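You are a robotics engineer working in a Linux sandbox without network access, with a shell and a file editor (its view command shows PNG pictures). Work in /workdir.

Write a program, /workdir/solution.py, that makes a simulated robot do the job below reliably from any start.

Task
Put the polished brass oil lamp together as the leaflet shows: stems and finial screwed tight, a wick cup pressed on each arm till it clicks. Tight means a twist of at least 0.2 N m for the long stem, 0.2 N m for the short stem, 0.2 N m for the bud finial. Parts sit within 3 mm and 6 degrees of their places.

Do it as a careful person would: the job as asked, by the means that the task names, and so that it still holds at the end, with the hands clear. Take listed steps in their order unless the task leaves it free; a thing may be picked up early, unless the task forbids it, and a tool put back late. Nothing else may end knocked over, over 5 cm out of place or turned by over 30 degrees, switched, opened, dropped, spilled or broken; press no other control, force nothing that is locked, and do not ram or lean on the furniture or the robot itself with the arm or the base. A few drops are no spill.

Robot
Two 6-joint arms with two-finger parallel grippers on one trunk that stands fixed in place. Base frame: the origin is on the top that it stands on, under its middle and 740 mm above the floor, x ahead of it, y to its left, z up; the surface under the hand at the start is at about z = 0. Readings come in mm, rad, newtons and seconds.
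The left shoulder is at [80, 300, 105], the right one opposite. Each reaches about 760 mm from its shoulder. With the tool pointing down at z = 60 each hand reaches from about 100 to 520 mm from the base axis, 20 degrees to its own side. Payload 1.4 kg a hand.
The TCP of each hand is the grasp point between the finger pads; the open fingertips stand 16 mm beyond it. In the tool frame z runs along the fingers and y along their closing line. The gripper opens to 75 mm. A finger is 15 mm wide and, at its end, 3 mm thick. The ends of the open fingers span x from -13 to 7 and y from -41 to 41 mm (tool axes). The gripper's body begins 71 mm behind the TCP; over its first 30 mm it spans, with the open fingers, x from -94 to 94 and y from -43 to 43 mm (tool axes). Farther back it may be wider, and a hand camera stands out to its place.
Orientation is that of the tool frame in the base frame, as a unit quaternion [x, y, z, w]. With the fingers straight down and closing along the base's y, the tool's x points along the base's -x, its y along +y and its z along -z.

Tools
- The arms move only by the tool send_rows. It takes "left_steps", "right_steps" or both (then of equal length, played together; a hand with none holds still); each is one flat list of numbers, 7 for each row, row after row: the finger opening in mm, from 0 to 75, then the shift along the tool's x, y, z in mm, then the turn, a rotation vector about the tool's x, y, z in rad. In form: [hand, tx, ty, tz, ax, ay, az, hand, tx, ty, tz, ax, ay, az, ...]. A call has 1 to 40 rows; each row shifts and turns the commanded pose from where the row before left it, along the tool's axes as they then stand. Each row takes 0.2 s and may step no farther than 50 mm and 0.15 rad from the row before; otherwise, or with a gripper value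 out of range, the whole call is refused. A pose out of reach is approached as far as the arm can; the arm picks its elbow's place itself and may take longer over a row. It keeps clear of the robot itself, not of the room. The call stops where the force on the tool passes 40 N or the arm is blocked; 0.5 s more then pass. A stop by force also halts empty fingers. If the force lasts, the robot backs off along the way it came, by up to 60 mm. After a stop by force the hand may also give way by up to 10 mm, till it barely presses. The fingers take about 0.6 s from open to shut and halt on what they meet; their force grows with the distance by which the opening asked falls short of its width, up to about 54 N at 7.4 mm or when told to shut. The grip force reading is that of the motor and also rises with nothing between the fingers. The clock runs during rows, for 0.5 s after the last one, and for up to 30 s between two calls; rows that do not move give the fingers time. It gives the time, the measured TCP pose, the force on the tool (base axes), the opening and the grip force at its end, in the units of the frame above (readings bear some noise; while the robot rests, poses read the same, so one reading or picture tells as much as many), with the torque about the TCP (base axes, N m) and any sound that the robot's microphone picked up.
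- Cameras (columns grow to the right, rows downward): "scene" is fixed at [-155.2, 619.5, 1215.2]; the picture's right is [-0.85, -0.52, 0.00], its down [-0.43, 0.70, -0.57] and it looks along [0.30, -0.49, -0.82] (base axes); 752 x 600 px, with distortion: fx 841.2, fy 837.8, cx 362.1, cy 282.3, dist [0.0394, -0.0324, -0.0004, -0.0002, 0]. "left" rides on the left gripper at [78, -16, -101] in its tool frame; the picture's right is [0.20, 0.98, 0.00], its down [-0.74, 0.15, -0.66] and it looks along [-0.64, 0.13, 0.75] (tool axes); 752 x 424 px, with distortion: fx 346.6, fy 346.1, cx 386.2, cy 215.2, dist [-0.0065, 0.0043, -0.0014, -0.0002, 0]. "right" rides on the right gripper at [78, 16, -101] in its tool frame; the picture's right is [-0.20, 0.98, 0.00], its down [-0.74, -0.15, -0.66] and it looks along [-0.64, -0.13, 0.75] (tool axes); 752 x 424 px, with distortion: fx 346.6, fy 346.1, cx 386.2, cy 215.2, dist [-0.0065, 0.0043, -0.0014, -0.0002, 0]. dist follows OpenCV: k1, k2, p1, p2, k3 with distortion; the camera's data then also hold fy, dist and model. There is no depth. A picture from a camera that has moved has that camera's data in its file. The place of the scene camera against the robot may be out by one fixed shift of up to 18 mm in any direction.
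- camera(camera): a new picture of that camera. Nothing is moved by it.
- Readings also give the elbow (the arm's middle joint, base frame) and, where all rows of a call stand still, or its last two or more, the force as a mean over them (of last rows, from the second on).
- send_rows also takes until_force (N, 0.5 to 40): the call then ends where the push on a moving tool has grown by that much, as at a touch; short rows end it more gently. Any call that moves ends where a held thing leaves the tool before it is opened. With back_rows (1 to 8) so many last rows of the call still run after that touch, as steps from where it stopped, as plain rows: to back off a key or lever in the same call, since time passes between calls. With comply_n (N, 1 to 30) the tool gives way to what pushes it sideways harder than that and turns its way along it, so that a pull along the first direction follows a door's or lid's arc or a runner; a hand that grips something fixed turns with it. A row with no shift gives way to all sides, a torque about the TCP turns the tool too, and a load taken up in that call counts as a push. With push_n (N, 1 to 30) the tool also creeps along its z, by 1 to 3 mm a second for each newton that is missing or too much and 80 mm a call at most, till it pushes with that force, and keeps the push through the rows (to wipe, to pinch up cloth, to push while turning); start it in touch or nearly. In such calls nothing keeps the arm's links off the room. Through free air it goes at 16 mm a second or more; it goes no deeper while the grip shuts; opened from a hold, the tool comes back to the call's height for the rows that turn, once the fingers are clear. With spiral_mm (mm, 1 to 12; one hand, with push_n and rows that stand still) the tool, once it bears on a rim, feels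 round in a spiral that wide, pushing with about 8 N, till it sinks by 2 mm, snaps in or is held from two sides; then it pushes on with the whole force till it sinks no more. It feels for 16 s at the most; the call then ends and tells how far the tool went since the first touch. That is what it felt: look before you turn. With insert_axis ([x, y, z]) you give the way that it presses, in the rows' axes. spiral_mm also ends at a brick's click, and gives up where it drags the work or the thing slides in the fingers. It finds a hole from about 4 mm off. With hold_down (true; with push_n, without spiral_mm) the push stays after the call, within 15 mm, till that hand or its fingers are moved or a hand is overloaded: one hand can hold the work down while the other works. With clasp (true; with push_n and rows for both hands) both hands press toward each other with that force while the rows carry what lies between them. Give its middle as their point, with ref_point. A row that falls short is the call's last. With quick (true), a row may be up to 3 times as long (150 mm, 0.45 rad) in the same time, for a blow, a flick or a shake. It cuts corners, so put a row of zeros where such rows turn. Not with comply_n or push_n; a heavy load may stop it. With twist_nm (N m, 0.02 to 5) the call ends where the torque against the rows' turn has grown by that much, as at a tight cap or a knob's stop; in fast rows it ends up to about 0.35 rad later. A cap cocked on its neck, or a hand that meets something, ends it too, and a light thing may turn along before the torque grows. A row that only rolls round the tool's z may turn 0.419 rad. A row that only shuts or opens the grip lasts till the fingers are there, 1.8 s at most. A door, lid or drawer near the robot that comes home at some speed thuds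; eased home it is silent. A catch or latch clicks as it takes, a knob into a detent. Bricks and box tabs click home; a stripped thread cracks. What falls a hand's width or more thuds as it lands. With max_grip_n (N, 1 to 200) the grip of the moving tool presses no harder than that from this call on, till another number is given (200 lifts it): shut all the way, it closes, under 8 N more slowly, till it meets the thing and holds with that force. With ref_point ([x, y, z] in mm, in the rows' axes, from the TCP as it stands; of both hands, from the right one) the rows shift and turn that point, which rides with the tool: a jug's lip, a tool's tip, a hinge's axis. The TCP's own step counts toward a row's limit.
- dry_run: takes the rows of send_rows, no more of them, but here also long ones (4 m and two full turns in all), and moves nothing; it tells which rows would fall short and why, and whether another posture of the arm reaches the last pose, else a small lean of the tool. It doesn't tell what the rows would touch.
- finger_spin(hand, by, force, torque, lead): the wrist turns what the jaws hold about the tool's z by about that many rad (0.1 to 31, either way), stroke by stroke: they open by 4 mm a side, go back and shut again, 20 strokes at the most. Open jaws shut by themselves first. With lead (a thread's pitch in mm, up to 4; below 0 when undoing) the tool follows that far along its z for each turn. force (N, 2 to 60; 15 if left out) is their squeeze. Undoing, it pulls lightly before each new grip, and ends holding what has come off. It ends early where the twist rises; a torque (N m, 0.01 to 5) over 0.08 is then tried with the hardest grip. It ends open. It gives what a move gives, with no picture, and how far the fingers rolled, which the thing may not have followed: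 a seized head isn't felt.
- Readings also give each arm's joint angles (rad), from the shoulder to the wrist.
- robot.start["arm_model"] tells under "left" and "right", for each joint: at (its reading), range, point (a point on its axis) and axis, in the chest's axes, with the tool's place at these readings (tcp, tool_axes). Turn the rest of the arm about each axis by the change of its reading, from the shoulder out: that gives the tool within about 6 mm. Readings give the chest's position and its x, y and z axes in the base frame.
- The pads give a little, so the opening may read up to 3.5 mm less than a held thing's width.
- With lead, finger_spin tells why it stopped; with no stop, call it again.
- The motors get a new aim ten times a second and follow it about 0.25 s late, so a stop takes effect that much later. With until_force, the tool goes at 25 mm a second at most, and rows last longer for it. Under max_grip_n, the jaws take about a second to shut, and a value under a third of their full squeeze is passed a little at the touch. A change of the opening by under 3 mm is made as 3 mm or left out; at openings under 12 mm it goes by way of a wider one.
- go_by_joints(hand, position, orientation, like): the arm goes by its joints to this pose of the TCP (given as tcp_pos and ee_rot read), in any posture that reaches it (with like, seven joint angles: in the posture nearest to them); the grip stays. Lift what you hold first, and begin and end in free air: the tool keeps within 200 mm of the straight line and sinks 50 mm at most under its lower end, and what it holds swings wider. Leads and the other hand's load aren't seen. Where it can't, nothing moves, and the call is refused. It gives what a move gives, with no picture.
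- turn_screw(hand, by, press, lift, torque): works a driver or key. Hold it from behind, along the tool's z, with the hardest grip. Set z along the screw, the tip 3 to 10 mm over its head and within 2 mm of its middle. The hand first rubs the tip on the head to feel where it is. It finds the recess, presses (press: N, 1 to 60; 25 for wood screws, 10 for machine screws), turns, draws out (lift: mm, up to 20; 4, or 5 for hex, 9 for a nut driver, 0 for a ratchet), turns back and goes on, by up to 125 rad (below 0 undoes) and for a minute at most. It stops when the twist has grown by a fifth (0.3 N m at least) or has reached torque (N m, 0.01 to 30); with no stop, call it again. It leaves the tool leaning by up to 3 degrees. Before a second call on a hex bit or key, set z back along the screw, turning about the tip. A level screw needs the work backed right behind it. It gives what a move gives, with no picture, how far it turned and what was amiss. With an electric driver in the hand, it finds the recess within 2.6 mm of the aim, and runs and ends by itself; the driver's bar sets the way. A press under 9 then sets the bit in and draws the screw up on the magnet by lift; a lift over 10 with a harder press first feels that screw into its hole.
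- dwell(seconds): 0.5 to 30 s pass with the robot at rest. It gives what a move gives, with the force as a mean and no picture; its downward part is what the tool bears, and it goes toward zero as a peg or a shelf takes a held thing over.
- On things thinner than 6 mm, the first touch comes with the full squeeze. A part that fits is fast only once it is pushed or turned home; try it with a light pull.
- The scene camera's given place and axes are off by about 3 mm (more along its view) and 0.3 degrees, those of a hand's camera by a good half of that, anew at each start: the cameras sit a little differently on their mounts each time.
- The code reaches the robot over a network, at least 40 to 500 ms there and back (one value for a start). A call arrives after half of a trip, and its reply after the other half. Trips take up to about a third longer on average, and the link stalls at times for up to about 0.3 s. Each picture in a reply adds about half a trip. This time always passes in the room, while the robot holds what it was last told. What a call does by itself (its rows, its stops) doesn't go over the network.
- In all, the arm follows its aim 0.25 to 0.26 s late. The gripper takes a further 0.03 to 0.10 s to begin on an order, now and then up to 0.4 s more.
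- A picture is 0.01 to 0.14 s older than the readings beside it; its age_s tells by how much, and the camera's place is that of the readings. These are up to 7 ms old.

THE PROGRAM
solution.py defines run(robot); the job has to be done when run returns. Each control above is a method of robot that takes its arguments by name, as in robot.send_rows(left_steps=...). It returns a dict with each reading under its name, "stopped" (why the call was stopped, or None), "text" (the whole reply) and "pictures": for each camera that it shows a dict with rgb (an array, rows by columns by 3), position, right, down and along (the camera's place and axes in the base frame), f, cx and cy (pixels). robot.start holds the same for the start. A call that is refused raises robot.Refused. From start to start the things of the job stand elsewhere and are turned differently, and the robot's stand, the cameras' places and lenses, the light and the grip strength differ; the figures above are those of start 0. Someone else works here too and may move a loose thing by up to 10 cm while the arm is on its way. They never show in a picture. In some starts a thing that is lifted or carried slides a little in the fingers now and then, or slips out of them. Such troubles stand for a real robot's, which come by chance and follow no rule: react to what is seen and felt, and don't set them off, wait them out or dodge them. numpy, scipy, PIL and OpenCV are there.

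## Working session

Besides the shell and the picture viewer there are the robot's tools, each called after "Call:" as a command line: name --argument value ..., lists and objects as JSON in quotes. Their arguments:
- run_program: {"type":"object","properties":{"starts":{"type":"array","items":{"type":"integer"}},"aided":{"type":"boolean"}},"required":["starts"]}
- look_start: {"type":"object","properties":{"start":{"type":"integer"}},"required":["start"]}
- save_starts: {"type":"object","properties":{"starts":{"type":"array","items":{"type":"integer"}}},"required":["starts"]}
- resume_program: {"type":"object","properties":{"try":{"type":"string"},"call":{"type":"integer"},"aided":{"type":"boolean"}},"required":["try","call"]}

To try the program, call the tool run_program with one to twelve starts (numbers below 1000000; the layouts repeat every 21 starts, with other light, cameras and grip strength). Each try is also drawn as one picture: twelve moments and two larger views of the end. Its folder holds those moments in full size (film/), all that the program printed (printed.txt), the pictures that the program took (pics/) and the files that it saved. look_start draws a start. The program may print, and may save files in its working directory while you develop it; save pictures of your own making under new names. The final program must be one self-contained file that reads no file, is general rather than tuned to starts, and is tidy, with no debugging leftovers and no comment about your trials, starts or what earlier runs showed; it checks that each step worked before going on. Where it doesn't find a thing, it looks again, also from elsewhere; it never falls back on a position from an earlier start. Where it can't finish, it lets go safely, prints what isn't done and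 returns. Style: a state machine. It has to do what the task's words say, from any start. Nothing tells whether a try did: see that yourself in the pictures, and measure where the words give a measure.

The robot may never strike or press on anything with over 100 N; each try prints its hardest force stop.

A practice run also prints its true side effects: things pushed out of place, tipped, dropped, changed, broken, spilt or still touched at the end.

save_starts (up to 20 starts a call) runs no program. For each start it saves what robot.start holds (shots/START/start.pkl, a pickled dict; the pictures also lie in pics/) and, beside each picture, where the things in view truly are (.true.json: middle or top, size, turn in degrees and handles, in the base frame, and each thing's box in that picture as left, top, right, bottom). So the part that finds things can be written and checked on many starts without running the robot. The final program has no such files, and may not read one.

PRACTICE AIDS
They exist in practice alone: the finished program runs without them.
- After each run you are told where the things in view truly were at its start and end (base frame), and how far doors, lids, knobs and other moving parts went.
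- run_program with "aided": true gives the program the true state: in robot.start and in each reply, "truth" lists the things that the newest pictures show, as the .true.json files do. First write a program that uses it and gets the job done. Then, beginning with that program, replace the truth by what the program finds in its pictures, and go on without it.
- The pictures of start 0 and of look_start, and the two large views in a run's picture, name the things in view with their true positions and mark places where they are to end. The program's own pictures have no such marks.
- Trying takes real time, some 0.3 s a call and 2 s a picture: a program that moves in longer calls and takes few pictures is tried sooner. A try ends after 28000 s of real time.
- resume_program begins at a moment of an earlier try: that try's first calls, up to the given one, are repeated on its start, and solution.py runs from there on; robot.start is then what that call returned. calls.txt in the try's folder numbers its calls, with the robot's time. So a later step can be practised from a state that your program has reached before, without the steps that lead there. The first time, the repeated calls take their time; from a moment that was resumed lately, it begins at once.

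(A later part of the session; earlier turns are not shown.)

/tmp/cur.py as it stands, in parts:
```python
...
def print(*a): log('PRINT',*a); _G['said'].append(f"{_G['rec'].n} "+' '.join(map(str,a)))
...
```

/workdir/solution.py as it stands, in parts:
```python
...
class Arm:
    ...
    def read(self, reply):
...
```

Call:
run_program --starts '[64,65,66,67,68,69,70,71,72,73,74,75]'

```text
start 64: the program ran to its end; ended at 2011 s after 1083 calls; force stops 0; side effects: none; picture: runs/046_start64/film.png
truly, at the start (base frame, mm): lamp foot middle [344.0, 129.0, 46.0], turned 51.0 degrees; wide drip dish middle [180.0, 504.0, 10.0], turned 9.0 degrees; five-armed ring middle [427.0, -101.0, 12.0], turned 77.0 degrees; small bead middle [591.0, 453.0, 10.0], turned 58.0 degrees; small star dish middle [491.0, 359.0, 11.0], turned -112.0 degrees; long stem middle [271.0, 313.0, 14.0], turned 1.0 degrees; short stem middle [382.0, 424.0, 13.0], turned 75.0 degrees; bud finial middle [396.0, -274.0, 13.0], turned 66.0 degrees; wick cup middle [535.0, 174.0, 11.0], turned 78.0 degrees; wick cup middle [85.0, 96.0, 11.0], turned 14.0 degrees; wick cup middle [302.0, -70.0, 11.0], turned 1.0 degrees; wick cup middle [161.0, 57.0, 11.0], turned -149.0 degrees; wick cup middle [523.0, 52.0, 11.0], turned 44.0 degrees; leaflet middle [684.0, 200.0, 133.0], turned -90.0 degrees
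truly, at the end (base frame, mm): lamp foot middle [266.0, -3.0, 46.0], turned 63.0 degrees; wide drip dish middle [267.0, -3.0, 44.0], turned -164.0 degrees; large bead middle [266.0, -3.0, 68.0], turned -81.0 degrees; five-armed ring middle [271.0, -8.0, 144.0], turned 49.0 degrees; small bead middle [266.0, -3.0, 166.0], turned 35.0 degrees; small star dish middle [266.0, -3.0, 225.0], turned -165.0 degrees; long stem middle [266.0, -3.0, 133.0], turned 125.0 degrees; short stem middle [266.0, -3.0, 210.0], turned 121.0 degrees; bud finial middle [266.0, -3.0, 263.0], turned -107.0 degrees; wick cup middle [325.0, 32.0, 157.0], turned -19.0 degrees; wick cup middle [240.0, -66.0, 157.0], turned -41.0 degrees; wick cup middle [199.0, 2.0, 157.0], turned -66.0 degrees; wick cup middle [251.0, 63.0, 157.0], turned 167.0 degrees

start 65: the program ran to its end; ended at 2075 s after 1199 calls; force stops 0; side effects: none; picture: runs/046_start65/film.png
truly, at the start (base frame, mm): lamp foot middle [479.0, 106.0, 46.0], turned 100.0 degrees; wide drip dish middle [339.0, 482.0, 10.0], turned 94.0 degrees; large bead middle [239.0, 57.0, 14.0], turned -60.0 degrees; five-armed ring middle [434.0, -151.0, 12.0], turned -87.0 degrees; small bead middle [359.0, 147.0, 10.0], turned 5.0 degrees; small star dish middle [515.0, 455.0, 11.0], turned -167.0 degrees; long stem middle [328.0, 46.0, 14.0], turned 87.0 degrees; short stem middle [419.0, 275.0, 13.0], turned 49.0 degrees; bud finial middle [262.0, -28.0, 13.0], turned 152.0 degrees; wick cup middle [225.0, 130.0, 11.0], turned -169.0 degrees; wick cup middle [395.0, -293.0, 11.0], turned -125.0 degrees; wick cup middle [296.0, -160.0, 11.0], turned -34.0 degrees; wick cup middle [480.0, -267.0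, 11.0], turned -10.0 degrees; wick cup middle [438.0, -21.0, 11.0], turned 82.0 degrees; leaflet middle [696.0, 73.0, 133.0], turned -92.0 degrees
truly, at the end (base frame, mm): lamp foot middle [261.0, 9.0, 46.0], turned 142.0 degrees; wide drip dish middle [261.0, 8.0, 44.0], turned 10.0 degrees; large bead middle [261.0, 9.0, 68.0], turned -103.0 degrees; five-armed ring middle [259.0, 3.0, 144.0], turned -19.0 degrees; small bead middle [261.0, 9.0, 166.0], turned -78.0 degrees; small star dish middle [261.0, 8.0, 225.0], turned 126.0 degrees; long stem middle [261.0, 9.0, 133.0], turned 55.0 degrees; short stem middle [261.0, 9.0, 210.0], turned 119.0 degrees; bud finial middle [261.0, 9.0, 263.0], turned 44.0 degrees; wick cup middle [242.0, 74.0, 157.0], turned -148.0 degrees; wick cup middle [315.0, -32.0, 157.0], turned -12.0 degrees; wick cup middle [239.0, -55.0, 157.0], turned 33.0 degrees; wick cup middle [317.0, 47.0, 157.0], turned -90.0 degrees; wick cup middle [193.0, 11.0, 157.0], turned 121.0 degrees
put_down: the bud finial slipped out of the fingers
pick: the drip dish slipped out of the fingers

start 66: the program ran to its end; ended at 2145 s after 1155 calls; force stops 0; side effects: none; picture: runs/046_start66/film.png
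truly, at the start (base frame, mm): lamp foot middle [379.0, 219.0, 46.0], turned 177.0 degrees; wide drip dish middle [132.0, 494.0, 10.0], turned 88.0 degrees; large bead middle [242.0, 375.0, 14.0], turned 75.0 degrees; five-armed ring middle [454.0, -9.0, 12.0], turned 100.0 degrees; small bead middle [368.0, 357.0, 10.0], turned 23.0 degrees; small star dish middle [302.0, 520.0, 11.0], turned 119.0 degrees; long stem middle [493.0, 383.0, 14.0], turned -122.0 degrees; short stem middle [529.0, 519.0, 13.0], turned 161.0 degrees; bud finial middle [184.0, -150.0, 13.0], turned -123.0 degrees; wick cup middle [296.0, -21.0, 11.0], turned 5.0 degrees; wick cup middle [404.0, -186.0, 11.0], turned -117.0 degrees; wick cup middle [153.0, 180.0, 11.0], turned -94.0 degrees; wick cup middle [492.0, -279.0, 11.0], turned -76.0 degrees; wick cup middle [364.0, -249.0, 11.0], turned -15.0 degrees; leaflet middle [662.0, 242.0, 133.0], turned -93.0 degrees
truly, at the end (base frame, mm): lamp foot middle [253.0, 6.0, 46.0], turned 140.0 degrees; wide drip dish middle [254.0, 6.0, 44.0], turned -103.0 degrees; large bead middle [253.0, 6.0, 68.0], turned -84.0 degrees; five-armed ring middle [259.0, 10.0, 144.0], turned 115.0 degrees; small bead middle [253.0, 7.0, 166.0], turned -73.0 degrees; small star dish middle [253.0, 6.0, 225.0], turned 44.0 degrees; short stem middle [253.0, 6.0, 210.0], turned 146.0 degrees; bud finial middle [253.0, 6.0, 263.0], turned -71.0 degrees; wick cup middle [221.0, -53.0, 157.0], turned -128.0 degrees; wick cup middle [315.0, 36.0, 157.0], turned -83.0 degrees; wick cup middle [187.0, 19.0, 157.0], turned 47.0 degrees

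start 67: the program ran to its end; ended at 1848 s after 1137 calls; force stops 0; side effects: none; picture: runs/046_start67/film.png
truly, at the start (base frame, mm): lamp foot middle [502.0, 339.0, 46.0], turned 136.0 degrees; wide drip dish middle [480.0, 593.0, 10.0], turned 132.0 degrees; large bead middle [455.0, 84.0, 14.0], turned 147.0 degrees; five-armed ring middle [266.0, -256.0, 12.0], turned -129.0 degrees; small bead middle [643.0, 359.0, 10.0], turned 120.0 degrees; small star dish middle [696.0, 503.0, 11.0], turned -104.0 degrees; long stem middle [683.0, 244.0, 14.0], turned -118.0 degrees; short stem middle [319.0, 303.0, 13.0], turned 48.0 degrees; bud finial middle [417.0, 157.0, 13.0], turned -153.0 degrees; wick cup middle [95.0, 104.0, 11.0], turned -145.0 degrees; wick cup middle [196.0, 8.0, 11.0], turned 3.0 degrees; wick cup middle [15.0, 119.0, 11.0], turned -64.0 degrees; wick cup middle [298.0, 180.0, 11.0], turned -10.0 degrees; leaflet middle [624.0, -57.0, 133.0], turned -135.0 degrees
truly, at the end (base frame, mm): lamp foot middle [265.0, 11.0, 46.0], turned 138.0 degrees; wide drip dish middle [265.0, 11.0, 44.0], turned 53.0 degrees; large bead middle [265.0, 12.0, 68.0], turned 75.0 degrees; five-armed ring middle [263.0, 5.0, 144.0], turned -20.0 degrees; small bead middle [265.0, 11.0, 166.0], turned 40.0 degrees; small star dish middle [265.0, 12.0, 225.0], turned -164.0 degrees; long stem middle [265.0, 11.0, 133.0], turned 71.0 degrees; short stem middle [265.0, 11.0, 210.0], turned 107.0 degrees; bud finial middle [265.0, 11.0, 263.0], turned 119.0 degrees; wick cup middle [242.0, -52.0, 157.0], turned 161.0 degrees; wick cup middle [246.0, 77.0, 157.0], turned -51.0 degrees; wick cup middle [319.0, -30.0, 157.0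], turned -130.0 degrees; wick cup middle [321.0, 50.0, 157.0], turned 122.0 degrees; wick cup middle [197.0, 13.0, 157.0], turned 87.0 degrees

start 68: the program ran to its end; ended at 1917 s after 1133 calls; force stops 0; side effects: none; picture: runs/046_start68/film.png
truly, at the start (base frame, mm): lamp foot middle [298.0, 180.0, 46.0], turned 96.0 degrees; wide drip dish middle [497.0, 510.0, 10.0], turned -87.0 degrees; large bead middle [430.0, 91.0, 14.0], turned 90.0 degrees; five-armed ring middle [300.0, -286.0, 12.0], turned 20.0 degrees; small bead middle [644.0, 192.0, 10.0], turned 96.0 degrees; small star dish middle [433.0, 294.0, 11.0], turned 125.0 degrees; long stem middle [624.0, 321.0, 14.0], turned -86.0 degrees; short stem middle [454.0, -14.0, 13.0], turned -76.0 degrees; bud finial middle [341.0, -69.0, 13.0], turned -167.0 degrees; wick cup middle [203.0, 51.0, 11.0], turned -168.0 degrees; wick cup middle [146.0, -139.0, 11.0], turned -66.0 degrees; wick cup middle [228.0, -61.0, 11.0], turned 97.0 degrees; leaflet middle [634.0, -115.0, 133.0], turned -138.0 degrees
truly, at the end (base frame, mm): lamp foot middle [237.0, 47.0, 46.0], turned 127.0 degrees; wide drip dish middle [237.0, 47.0, 44.0], turned -179.0 degrees; large bead middle [237.0, 47.0, 68.0], turned -12.0 degrees; five-armed ring middle [242.0, 52.0, 144.0], turned 137.0 degrees; small bead middle [237.0, 47.0, 166.0], turned 63.0 degrees; small star dish middle [238.0, 47.0, 225.0], turned 66.0 degrees; long stem middle [237.0, 47.0, 133.0], turned 108.0 degrees; short stem middle [237.0, 47.0, 210.0], turned -131.0 degrees; bud finial middle [237.0, 47.0, 263.0], turned -96.0 degrees; wick cup middle [299.0, 19.0, 157.0], turned -112.0 degrees; wick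 cup middle [283.0, 97.0, 157.0], turned -77.0 degrees; wick cup middle [170.0, 34.0, 157.0], turned 13.0 degrees; wick cup middle [204.0, 107.0, 157.0], turned 51.0 degrees; wick cup middle [229.0, -20.0, 157.0], turned -6.0 degrees

start 69: the program ran to its end; ended at 1612 s after 1056 calls; force stops 0; side effects: none; picture: runs/046_start69/film.png
truly, at the start (base frame, mm): lamp foot middle [379.0, 196.0, 46.0], turned -8.0 degrees; wide drip dish middle [307.0, 479.0, 10.0], turned 111.0 degrees; large bead middle [527.0, 285.0, 14.0], turned -51.0 degrees; five-armed ring middle [379.0, -21.0, 12.0], turned -92.0 degrees; small bead middle [522.0, 362.0, 10.0], turned -80.0 degrees; small star dish middle [462.0, 476.0, 11.0], turned -115.0 degrees; long stem middle [155.0, 61.0, 14.0], turned -169.0 degrees; short stem middle [166.0, 187.0, 13.0], turned 39.0 degrees; bud finial middle [258.0, 34.0, 13.0], turned -51.0 degrees; wick cup middle [321.0, -200.0, 11.0], turned 101.0 degrees; wick cup middle [542.0, 72.0, 11.0], turned 64.0 degrees; wick cup middle [255.0, 115.0, 11.0], turned 85.0 degrees; wick cup middle [429.0, -185.0, 11.0], turned 45.0 degrees; wick cup middle [132.0, -66.0, 11.0], turned -70.0 degrees; leaflet middle [692.0, 167.0, 133.0], turned -90.0 degrees
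truly, at the end (base frame, mm): lamp foot middle [285.0, -16.0, 46.0], turned -39.0 degrees; wide drip dish middle [285.0, -16.0, 44.0], turned 23.0 degrees; large bead middle [285.0, -15.0, 68.0], turned 171.0 degrees; five-armed ring middle [279.0, -14.0, 144.0], turned -103.0 degrees; small bead middle [285.0, -16.0, 166.0], turned 136.0 degrees; small star dish middle [285.0, -16.0, 225.0], turned -175.0 degrees; long stem middle [285.0, -16.0, 133.0], turned 130.0 degrees; short stem middle [285.0, -16.0, 210.0], turned 97.0 degrees; bud finial middle [285.0, -16.0, 263.0], turned 118.0 degrees; wick cup middle [280.0, 52.0, 157.0], turned 37.0 degrees; wick cup middle [348.0, 11.0, 157.0], turned -7.0 degrees; wick cup middle [330.0, -67.0, 157.0], turned 169.0 degrees; wick cup middle [219.0, 0.0, 157.0], turned 130.0 degrees; wick cup middle [250.0, -73.0, 157.0], turned -128.0 degrees
the wick cup cannot be gripped where it lies

start 70: the program ran to its end; ended at 1643 s after 1061 calls; force stops 0; side effects: none; picture: runs/046_start70/film.png
truly, at the start (base frame, mm): lamp foot middle [426.0, 113.0, 46.0], turned -173.0 degrees; wide drip dish middle [227.0, 526.0, 10.0], turned -47.0 degrees; large bead middle [235.0, 288.0, 14.0], turned 102.0 degrees; five-armed ring middle [419.0, -130.0, 12.0], turned 110.0 degrees; small bead middle [490.0, 313.0, 10.0], turned 6.0 degrees; small star dish middle [389.0, 351.0, 11.0], turned -37.0 degrees; long stem middle [48.0, 167.0, 14.0], turned 146.0 degrees; short stem middle [168.0, 98.0, 13.0], turned 94.0 degrees; bud finial middle [476.0, -285.0, 13.0], turned 60.0 degrees; wick cup middle [124.0, -96.0, 11.0], turned -18.0 degrees; wick cup middle [222.0, -54.0, 11.0],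 turned 2.0 degrees; wick cup middle [203.0, 220.0, 11.0], turned 65.0 degrees; wick cup middle [132.0, -231.0, 11.0], turned 41.0 degrees; wick cup middle [145.0, -29.0, 11.0], turned 64.0 degrees; leaflet middle [629.0, 109.0, 133.0], turned -91.0 degrees
truly, at the end (base frame, mm): lamp foot middle [287.0, 14.0, 46.0], turned -168.0 degrees; wide drip dish middle [287.0, 13.0, 44.0], turned -164.0 degrees; large bead middle [287.0, 13.0, 68.0], turned -21.0 degrees; five-armed ring middle [292.0, 17.0, 144.0], turned 121.0 degrees; small bead middle [286.0, 13.0, 166.0], turned -70.0 degrees; small star dish middle [287.0, 13.0, 225.0], turned -94.0 degrees; long stem middle [287.0, 14.0, 133.0], turned 117.0 degrees; short stem middle [287.0, 14.0, 210.0], turned -134.0 degrees; bud finial middle [287.0, 14.0, 263.0], turned -106.0 degrees; wick cup middle [271.0, 80.0, 157.0], turned 11.0 degrees; wick cup middle [219.0, 20.0, 157.0], turned 19.0 degrees; wick cup middle [338.0, -30.0, 157.0], turned 92.0 degrees; wick cup middle [345.0, 49.0, 157.0], turned 89.0 degrees; wick cup middle [260.0, -48.0, 157.0], turned 34.0 degrees

start 71: the program ran to its end; ended at 1921 s after 1069 calls; force stops 0; side effects: none; picture: runs/046_start71/film.png
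truly, at the start (base frame, mm): lamp foot middle [342.0, -168.0, 46.0], turned 7.0 degrees; wide drip dish middle [307.0, 222.0, 10.0], turned -29.0 degrees; large bead middle [438.0, 49.0, 14.0], turned -153.0 degrees; five-armed ring middle [471.0, -601.0, 12.0], turned 41.0 degrees; small bead middle [115.0, 33.0, 10.0], turned -68.0 degrees; small star dish middle [508.0, -51.0, 11.0], turned -101.0 degrees; long stem middle [527.0, 165.0, 14.0], turned 57.0 degrees; short stem middle [493.0, -229.0, 13.0], turned 114.0 degrees; bud finial middle [483.0, -423.0, 13.0], turned -72.0 degrees; wick cup middle [197.0, -394.0, 11.0], turned -137.0 degrees; wick cup middle [189.0, -512.0, 11.0], turned 146.0 degrees; wick cup middle [109.0, -564.0, 11.0], turned -50.0 degrees; wick cup middle [203.0, -166.0, 11.0], turned -78.0 degrees; wick cup middle [413.0, -453.0, 11.0], turned -160.0 degrees
truly, at the end (base frame, mm): lamp foot middle [272.0, -7.0, 46.0], turned -16.0 degrees; wide drip dish middle [272.0, -7.0, 44.0], turned -33.0 degrees; large bead middle [271.0, -7.0, 68.0], turned 175.0 degrees; five-armed ring middle [278.0, -4.0, 144.0], turned 122.0 degrees; small bead middle [271.0, -8.0, 166.0], turned -30.0 degrees; small star dish middle [272.0, -7.0, 225.0], turned -163.0 degrees; long stem middle [272.0, -7.0, 133.0], turned 135.0 degrees; short stem middle [272.0, -7.0, 210.0], turned -145.0 degrees; bud finial middle [272.0, -7.0, 263.0], turned -122.0 degrees; wick cup middle [204.0, -3.0, 157.0], turned -11.0 degrees; wick cup middle [256.0, 59.0, 157.0], turned -172.0 degrees; wick cup middle [330.0, 29.0, 157.0], turned -34.0 degrees; wick cup middle [247.0, -70.0, 157.0], turned -122.0 degrees; wick cup middle [325.0, -51.0, 157.0],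 turned -29.0 degrees

start 72: the program ran to its end; ended at 1715 s after 1092 calls; force stops 0; side effects: none; picture: runs/046_start72/film.png
truly, at the start (base frame, mm): lamp foot middle [342.0, 70.0, 46.0], turned 176.0 degrees; wide drip dish middle [241.0, 375.0, 10.0], turned -86.0 degrees; large bead middle [416.0, 438.0, 14.0], turned -102.0 degrees; five-armed ring middle [440.0, -213.0, 12.0], turned 83.0 degrees; small bead middle [204.0, 165.0, 10.0], turned -8.0 degrees; small star dish middle [530.0, 286.0, 11.0], turned 174.0 degrees; long stem middle [390.0, 246.0, 14.0], turned 123.0 degrees; short stem middle [546.0, 44.0, 13.0], turned -134.0 degrees; bud finial middle [261.0, -322.0, 13.0], turned -127.0 degrees; wick cup middle [191.0, -397.0, 11.0], turned 128.0 degrees; wick cup middle [192.0, 89.0, 11.0], turned 52.0 degrees; wick cup middle [131.0, -115.0, 11.0], turned 175.0 degrees; wick cup middle [207.0, -57.0, 11.0], turned 175.0 degrees; wick cup middle [522.0, -388.0, 11.0], turned -137.0 degrees; leaflet middle [698.0, -9.0, 133.0], turned -90.0 degrees
truly, at the end (base frame, mm): lamp foot middle [277.0, -8.0, 46.0], turned 170.0 degrees; wide drip dish middle [277.0, -8.0, 44.0], turned 129.0 degrees; large bead middle [276.0, -8.0, 68.0], turned -176.0 degrees; five-armed ring middle [283.0, -5.0, 144.0], turned 121.0 degrees; small bead middle [277.0, -8.0, 166.0], turned -38.0 degrees; small star dish middle [277.0, -8.0, 225.0], turned 123.0 degrees; long stem middle [277.0, -8.0, 133.0], turned 97.0 degrees; short stem middle [277.0, -8.0, 210.0], turned 97.0 degrees; bud finial middle [277.0, -8.0, 263.0], turned -116.0 degrees; wick cup middle [328.0, -53.0, 157.0], turned -30.0 degrees; wick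 cup middle [262.0, 58.0, 157.0], turned -11.0 degrees; wick cup middle [209.0, -1.0, 157.0], turned -129.0 degrees; wick cup middle [250.0, -70.0, 157.0], turned 153.0 degrees; wick cup middle [336.0, 27.0, 157.0], turned -165.0 degrees

start 73: the program ran to its end; ended at 2203 s after 1119 calls; force stops 0; side effects: none; picture: runs/046_start73/film.png
truly, at the start (base frame, mm): lamp foot middle [436.0, 39.0, 46.0], turned 96.0 degrees; wide drip dish middle [265.0, 383.0, 10.0], turned 92.0 degrees; large bead middle [455.0, 177.0, 14.0], turned -31.0 degrees; five-armed ring middle [447.0, -211.0, 12.0], turned -16.0 degrees; small bead middle [414.0, 259.0, 10.0], turned 132.0 degrees; small star dish middle [467.0, 348.0, 11.0], turned 107.0 degrees; long stem middle [249.0, 110.0, 14.0], turned -155.0 degrees; short stem middle [348.0, 179.0, 13.0], turned 176.0 degrees; wick cup middle [428.0, -79.0, 11.0], turned 4.0 degrees; wick cup middle [222.0, 40.0, 11.0], turned -176.0 degrees; wick cup middle [238.0, -124.0, 11.0], turned 129.0 degrees; wick cup middle [229.0, -41.0, 11.0], turned -75.0 degrees; wick cup middle [254.0, -343.0, 11.0], turned 145.0 degrees; leaflet middle [676.0, 103.0, 133.0], turned -86.0 degrees
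truly, at the end (base frame, mm): lamp foot middle [281.0, -11.0, 46.0], turned 23.0 degrees; wide drip dish middle [282.0, -10.0, 44.0], turned -49.0 degrees; large bead middle [282.0, -10.0, 68.0], turned -125.0 degrees; five-armed ring middle [286.0, -15.0, 144.0], turned 41.0 degrees; small bead middle [281.0, -11.0, 166.0], turned 38.0 degrees; small star dish middle [282.0, -11.0, 225.0], turned 44.0 degrees; long stem middle [281.0, -11.0, 133.0], turned 120.0 degrees; short stem middle [281.0, -11.0, 210.0], turned -148.0 degrees; bud finial middle [281.0, -11.0, 263.0], turned -127.0 degrees; wick cup middle [246.0, -69.0, 157.0], turned -12.0 degrees; wick cup middle [215.0, 5.0, 157.0], turned -93.0 degrees; wick cup middle [276.0, 57.0, 157.0], turned 70.0 degrees; wick cup middle [344.0, 16.0, 157.0], turned 156.0 degrees; wick cup middle [326.0, -62.0, 157.0], turned -38.0 degrees

start 74: the program ran to its end; ended at 1809 s after 1213 calls; force stops 0; side effects: none; picture: runs/046_start74/film.png
truly, at the start (base frame, mm): lamp foot middle [189.0, 123.0, 46.0], turned -31.0 degrees; wide drip dish middle [219.0, 340.0, 10.0], turned -170.0 degrees; large bead middle [524.0, 188.0, 14.0], turned -65.0 degrees; five-armed ring middle [471.0, -250.0, 12.0], turned 3.0 degrees; small bead middle [429.0, 78.0, 10.0], turned 92.0 degrees; small star dish middle [362.0, 339.0, 11.0], turned -117.0 degrees; long stem middle [550.0, 351.0, 14.0], turned -169.0 degrees; short stem middle [422.0, -113.0, 13.0], turned 87.0 degrees; bud finial middle [449.0, -402.0, 13.0], turned -80.0 degrees; wick cup middle [243.0, -76.0, 11.0], turned -15.0 degrees; wick cup middle [308.0, -94.0, 11.0], turned 22.0 degrees; wick cup middle [285.0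, -192.0, 11.0], turned -84.0 degrees; wick cup middle [523.0, -52.0, 11.0], turned -56.0 degrees; wick cup middle [334.0, -402.0, 11.0], turned -100.0 degrees; leaflet middle [691.0, -2.0, 133.0], turned -89.0 degrees
truly, at the end (base frame, mm): lamp foot middle [261.0, 29.0, 46.0], turned 13.0 degrees; wide drip dish middle [261.0, 28.0, 44.0], turned 41.0 degrees; large bead middle [261.0, 29.0, 68.0], turned -108.0 degrees; five-armed ring middle [266.0, 26.0, 144.0], turned 55.0 degrees; small bead middle [261.0, 29.0, 166.0], turned 85.0 degrees; small star dish middle [261.0, 29.0, 225.0], turned -158.0 degrees; long stem middle [261.0, 29.0, 133.0], turned 118.0 degrees; short stem middle [261.0, 29.0, 210.0], turned -123.0 degrees; bud finial middle [261.0, 29.0, 263.0], turned -115.0 degrees; wick cup middle [238.0, 94.0, 157.0], turned -71.0 degrees; wick cup middle [240.0, -36.0, 157.0], turned 27.0 degrees; wick cup middle [192.0, 28.0, 157.0], turned -71.0 degrees; wick cup middle [316.0, -10.0, 157.0], turned 22.0 degrees; wick cup middle [315.0, 70.0, 157.0], turned -155.0 degrees

start 75: the program ran to its end; ended at 1929 s after 1113 calls; force stops 0; side effects: none; picture: runs/046_start75/film.png
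truly, at the start (base frame, mm): lamp foot middle [269.0, 137.0, 46.0], turned 85.0 degrees; wide drip dish middle [382.0, 306.0, 10.0], turned -108.0 degrees; large bead middle [263.0, 4.0, 14.0], turned 4.0 degrees; five-armed ring middle [424.0, -289.0, 12.0], turned 167.0 degrees; small bead middle [334.0, -44.0, 10.0], turned 14.0 degrees; small star dish middle [550.0, 308.0, 11.0], turned -69.0 degrees; long stem middle [250.0, 445.0, 14.0], turned -178.0 degrees; short stem middle [417.0, -39.0, 13.0], turned -29.0 degrees; bud finial middle [270.0, -84.0, 13.0], turned 68.0 degrees; wick cup middle [445.0, -147.0, 11.0], turned -174.0 degrees; wick cup middle [292.0, -297.0, 11.0], turned -3.0 degrees; wick cup middle [200.0, -333.0, 11.0], turned 164.0 degrees; wick cup middle [411.0, 121.0, 11.0], turned 3.0 degrees; wick cup middle [117.0, -51.0, 11.0], turned 156.0 degrees; leaflet middle [682.0, -39.0, 133.0], turned -86.0 degrees
truly, at the end (base frame, mm): lamp foot middle [260.0, 1.0, 46.0], turned 148.0 degrees; wide drip dish middle [260.0, 0.0, 44.0], turned -168.0 degrees; large bead middle [260.0, 2.0, 68.0], turned -27.0 degrees; five-armed ring middle [258.0, 7.0, 144.0], turned -165.0 degrees; small bead middle [260.0, 1.0, 166.0], turned 46.0 degrees; small star dish middle [260.0, 1.0, 225.0], turned -93.0 degrees; long stem middle [260.0, 1.0, 133.0], turned 91.0 degrees; short stem middle [260.0, 1.0, 210.0], turned 125.0 degrees; bud finial middle [260.0, 1.0, 263.0], turned -84.0 degrees; wick cup middle [192.0, 4.0, 157.0], turned -157.0 degrees; wick cup middle [313.0, -43.0, 157.0], turned 165.0 degrees; wick cup middle [317.0, 37.0, 157.0], turned 155.0 degrees; wick cup middle [243.0, 66.0, 157.0], turned -42.0 degrees; wick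 cup middle [235.0, -63.0, 157.0], turned 104.0 degrees
```

```bash
cd /workdir && cmp solution.py runs/046_start64/solution.py; python - <<'E'
import glob,cv2,numpy as np
rows=[]
for s in (64,66):
    fs=sorted(glob.glob(f'/workdir/runs/046_start{s}/pics/*.png'),key=lambda f:int(f.split('/')[-1].split('_')[0]))
    print([f.split('/')[-1] for f in fs[-5:]], repr(open(f'/workdir/runs/046_start{s}/printed.txt').read()))
    pick=[fs[-3],fs[-1]]
    rows.append(np.hstack([cv2.resize(cv2.imread(f),(752,424)) for f in pick]))
cv2.imwrite('/workdir/my/end64_66.png',np.vstack(rows))
E
for s in $(seq 64 75); do echo -n "$s snaps: "; grep -ci snap runs/046_start$s/calls.txt; done; ls runs/046_start64; tail -3 runs/046_start64/calls.txt | cut -c1-200
```

```text
['1131_left.png', '1136_left.png', '1139_right.png', '1143_left.png', '1144_left.png'] ''
['1206_left.png', '1209_right.png', '1211_right.png', '1213_right.png', '1218_left.png'] ''
64 snaps: 0
65 snaps: 0
66 snaps: 0
67 snaps: 0
68 snaps: 0
69 snaps: 0
70 snaps: 0
71 snaps: 0
72 snaps: 0
73 snaps: 0
74 snaps: 0
75 snaps: 0
calls.txt
film
film.png
pics
printed.txt
solution.py
1081 2003.7 s camera
1082 2007.5 s send_rows
1083 2011.2 s send_rows
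```

View /workdir/my/end64_66.png

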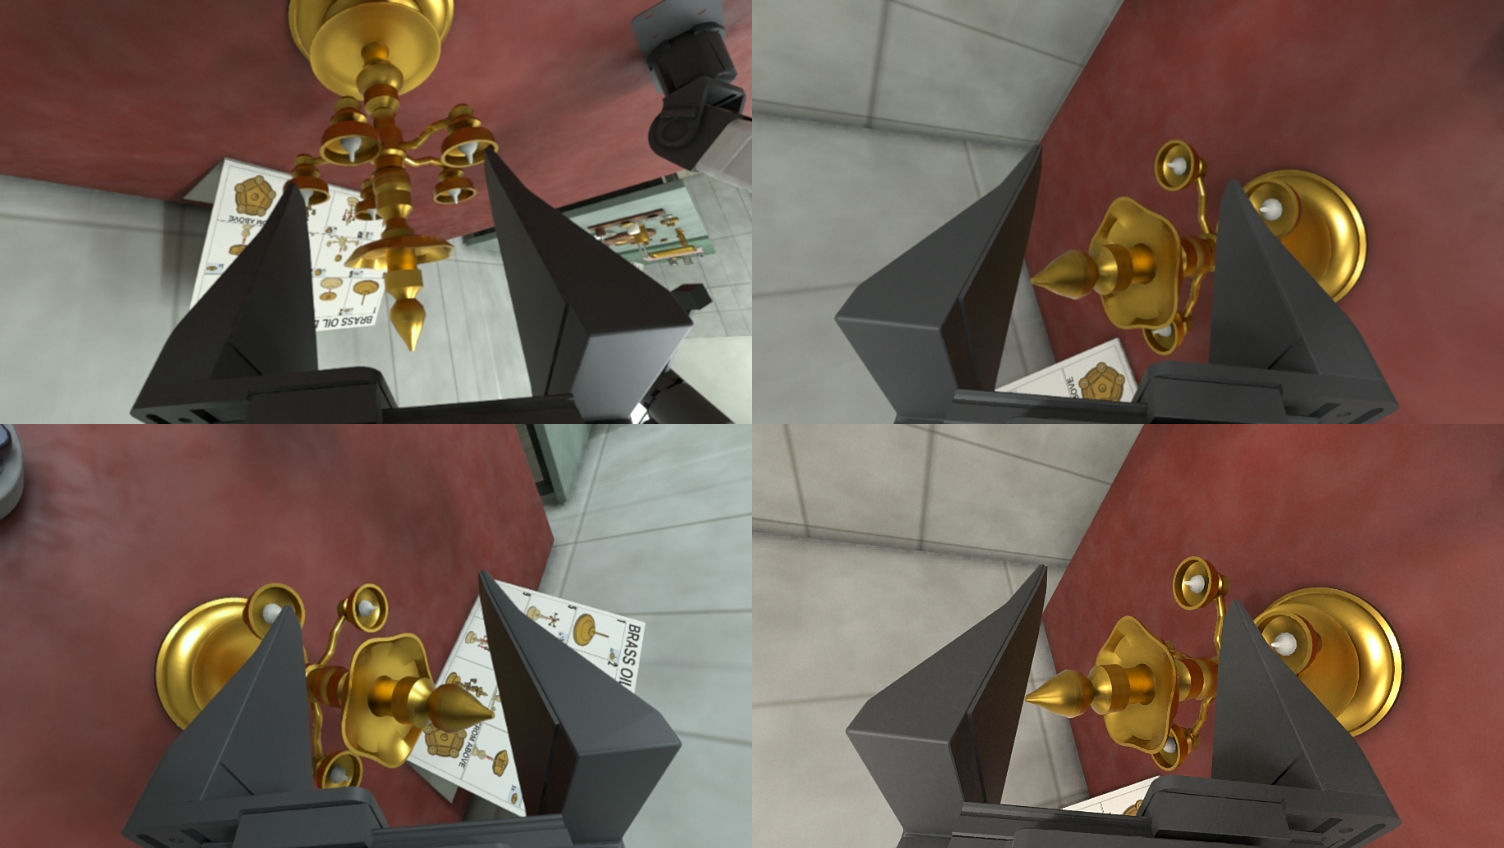

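```bash
cd /workdir && python - <<'E'
import cv2,numpy as np
cv2.imwrite('my/end66.png',np.hstack([cv2.imread('runs/046_start66/pics/'+f) for f in ('1206_left.png','1209_right.png')]))
E
```

```text
(no output)
```

View /workdir/my/end66.png

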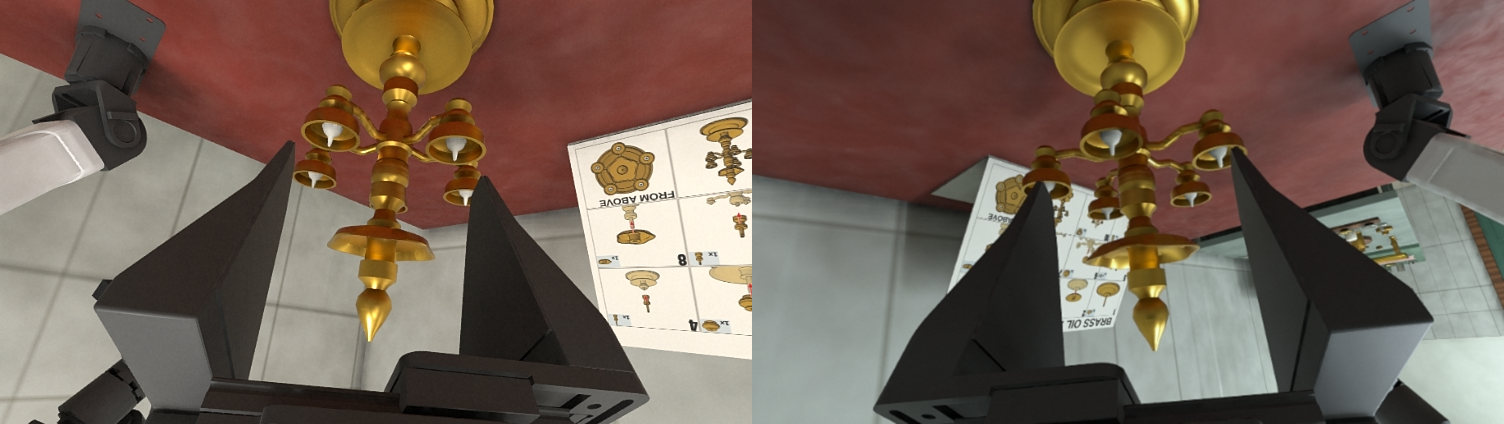

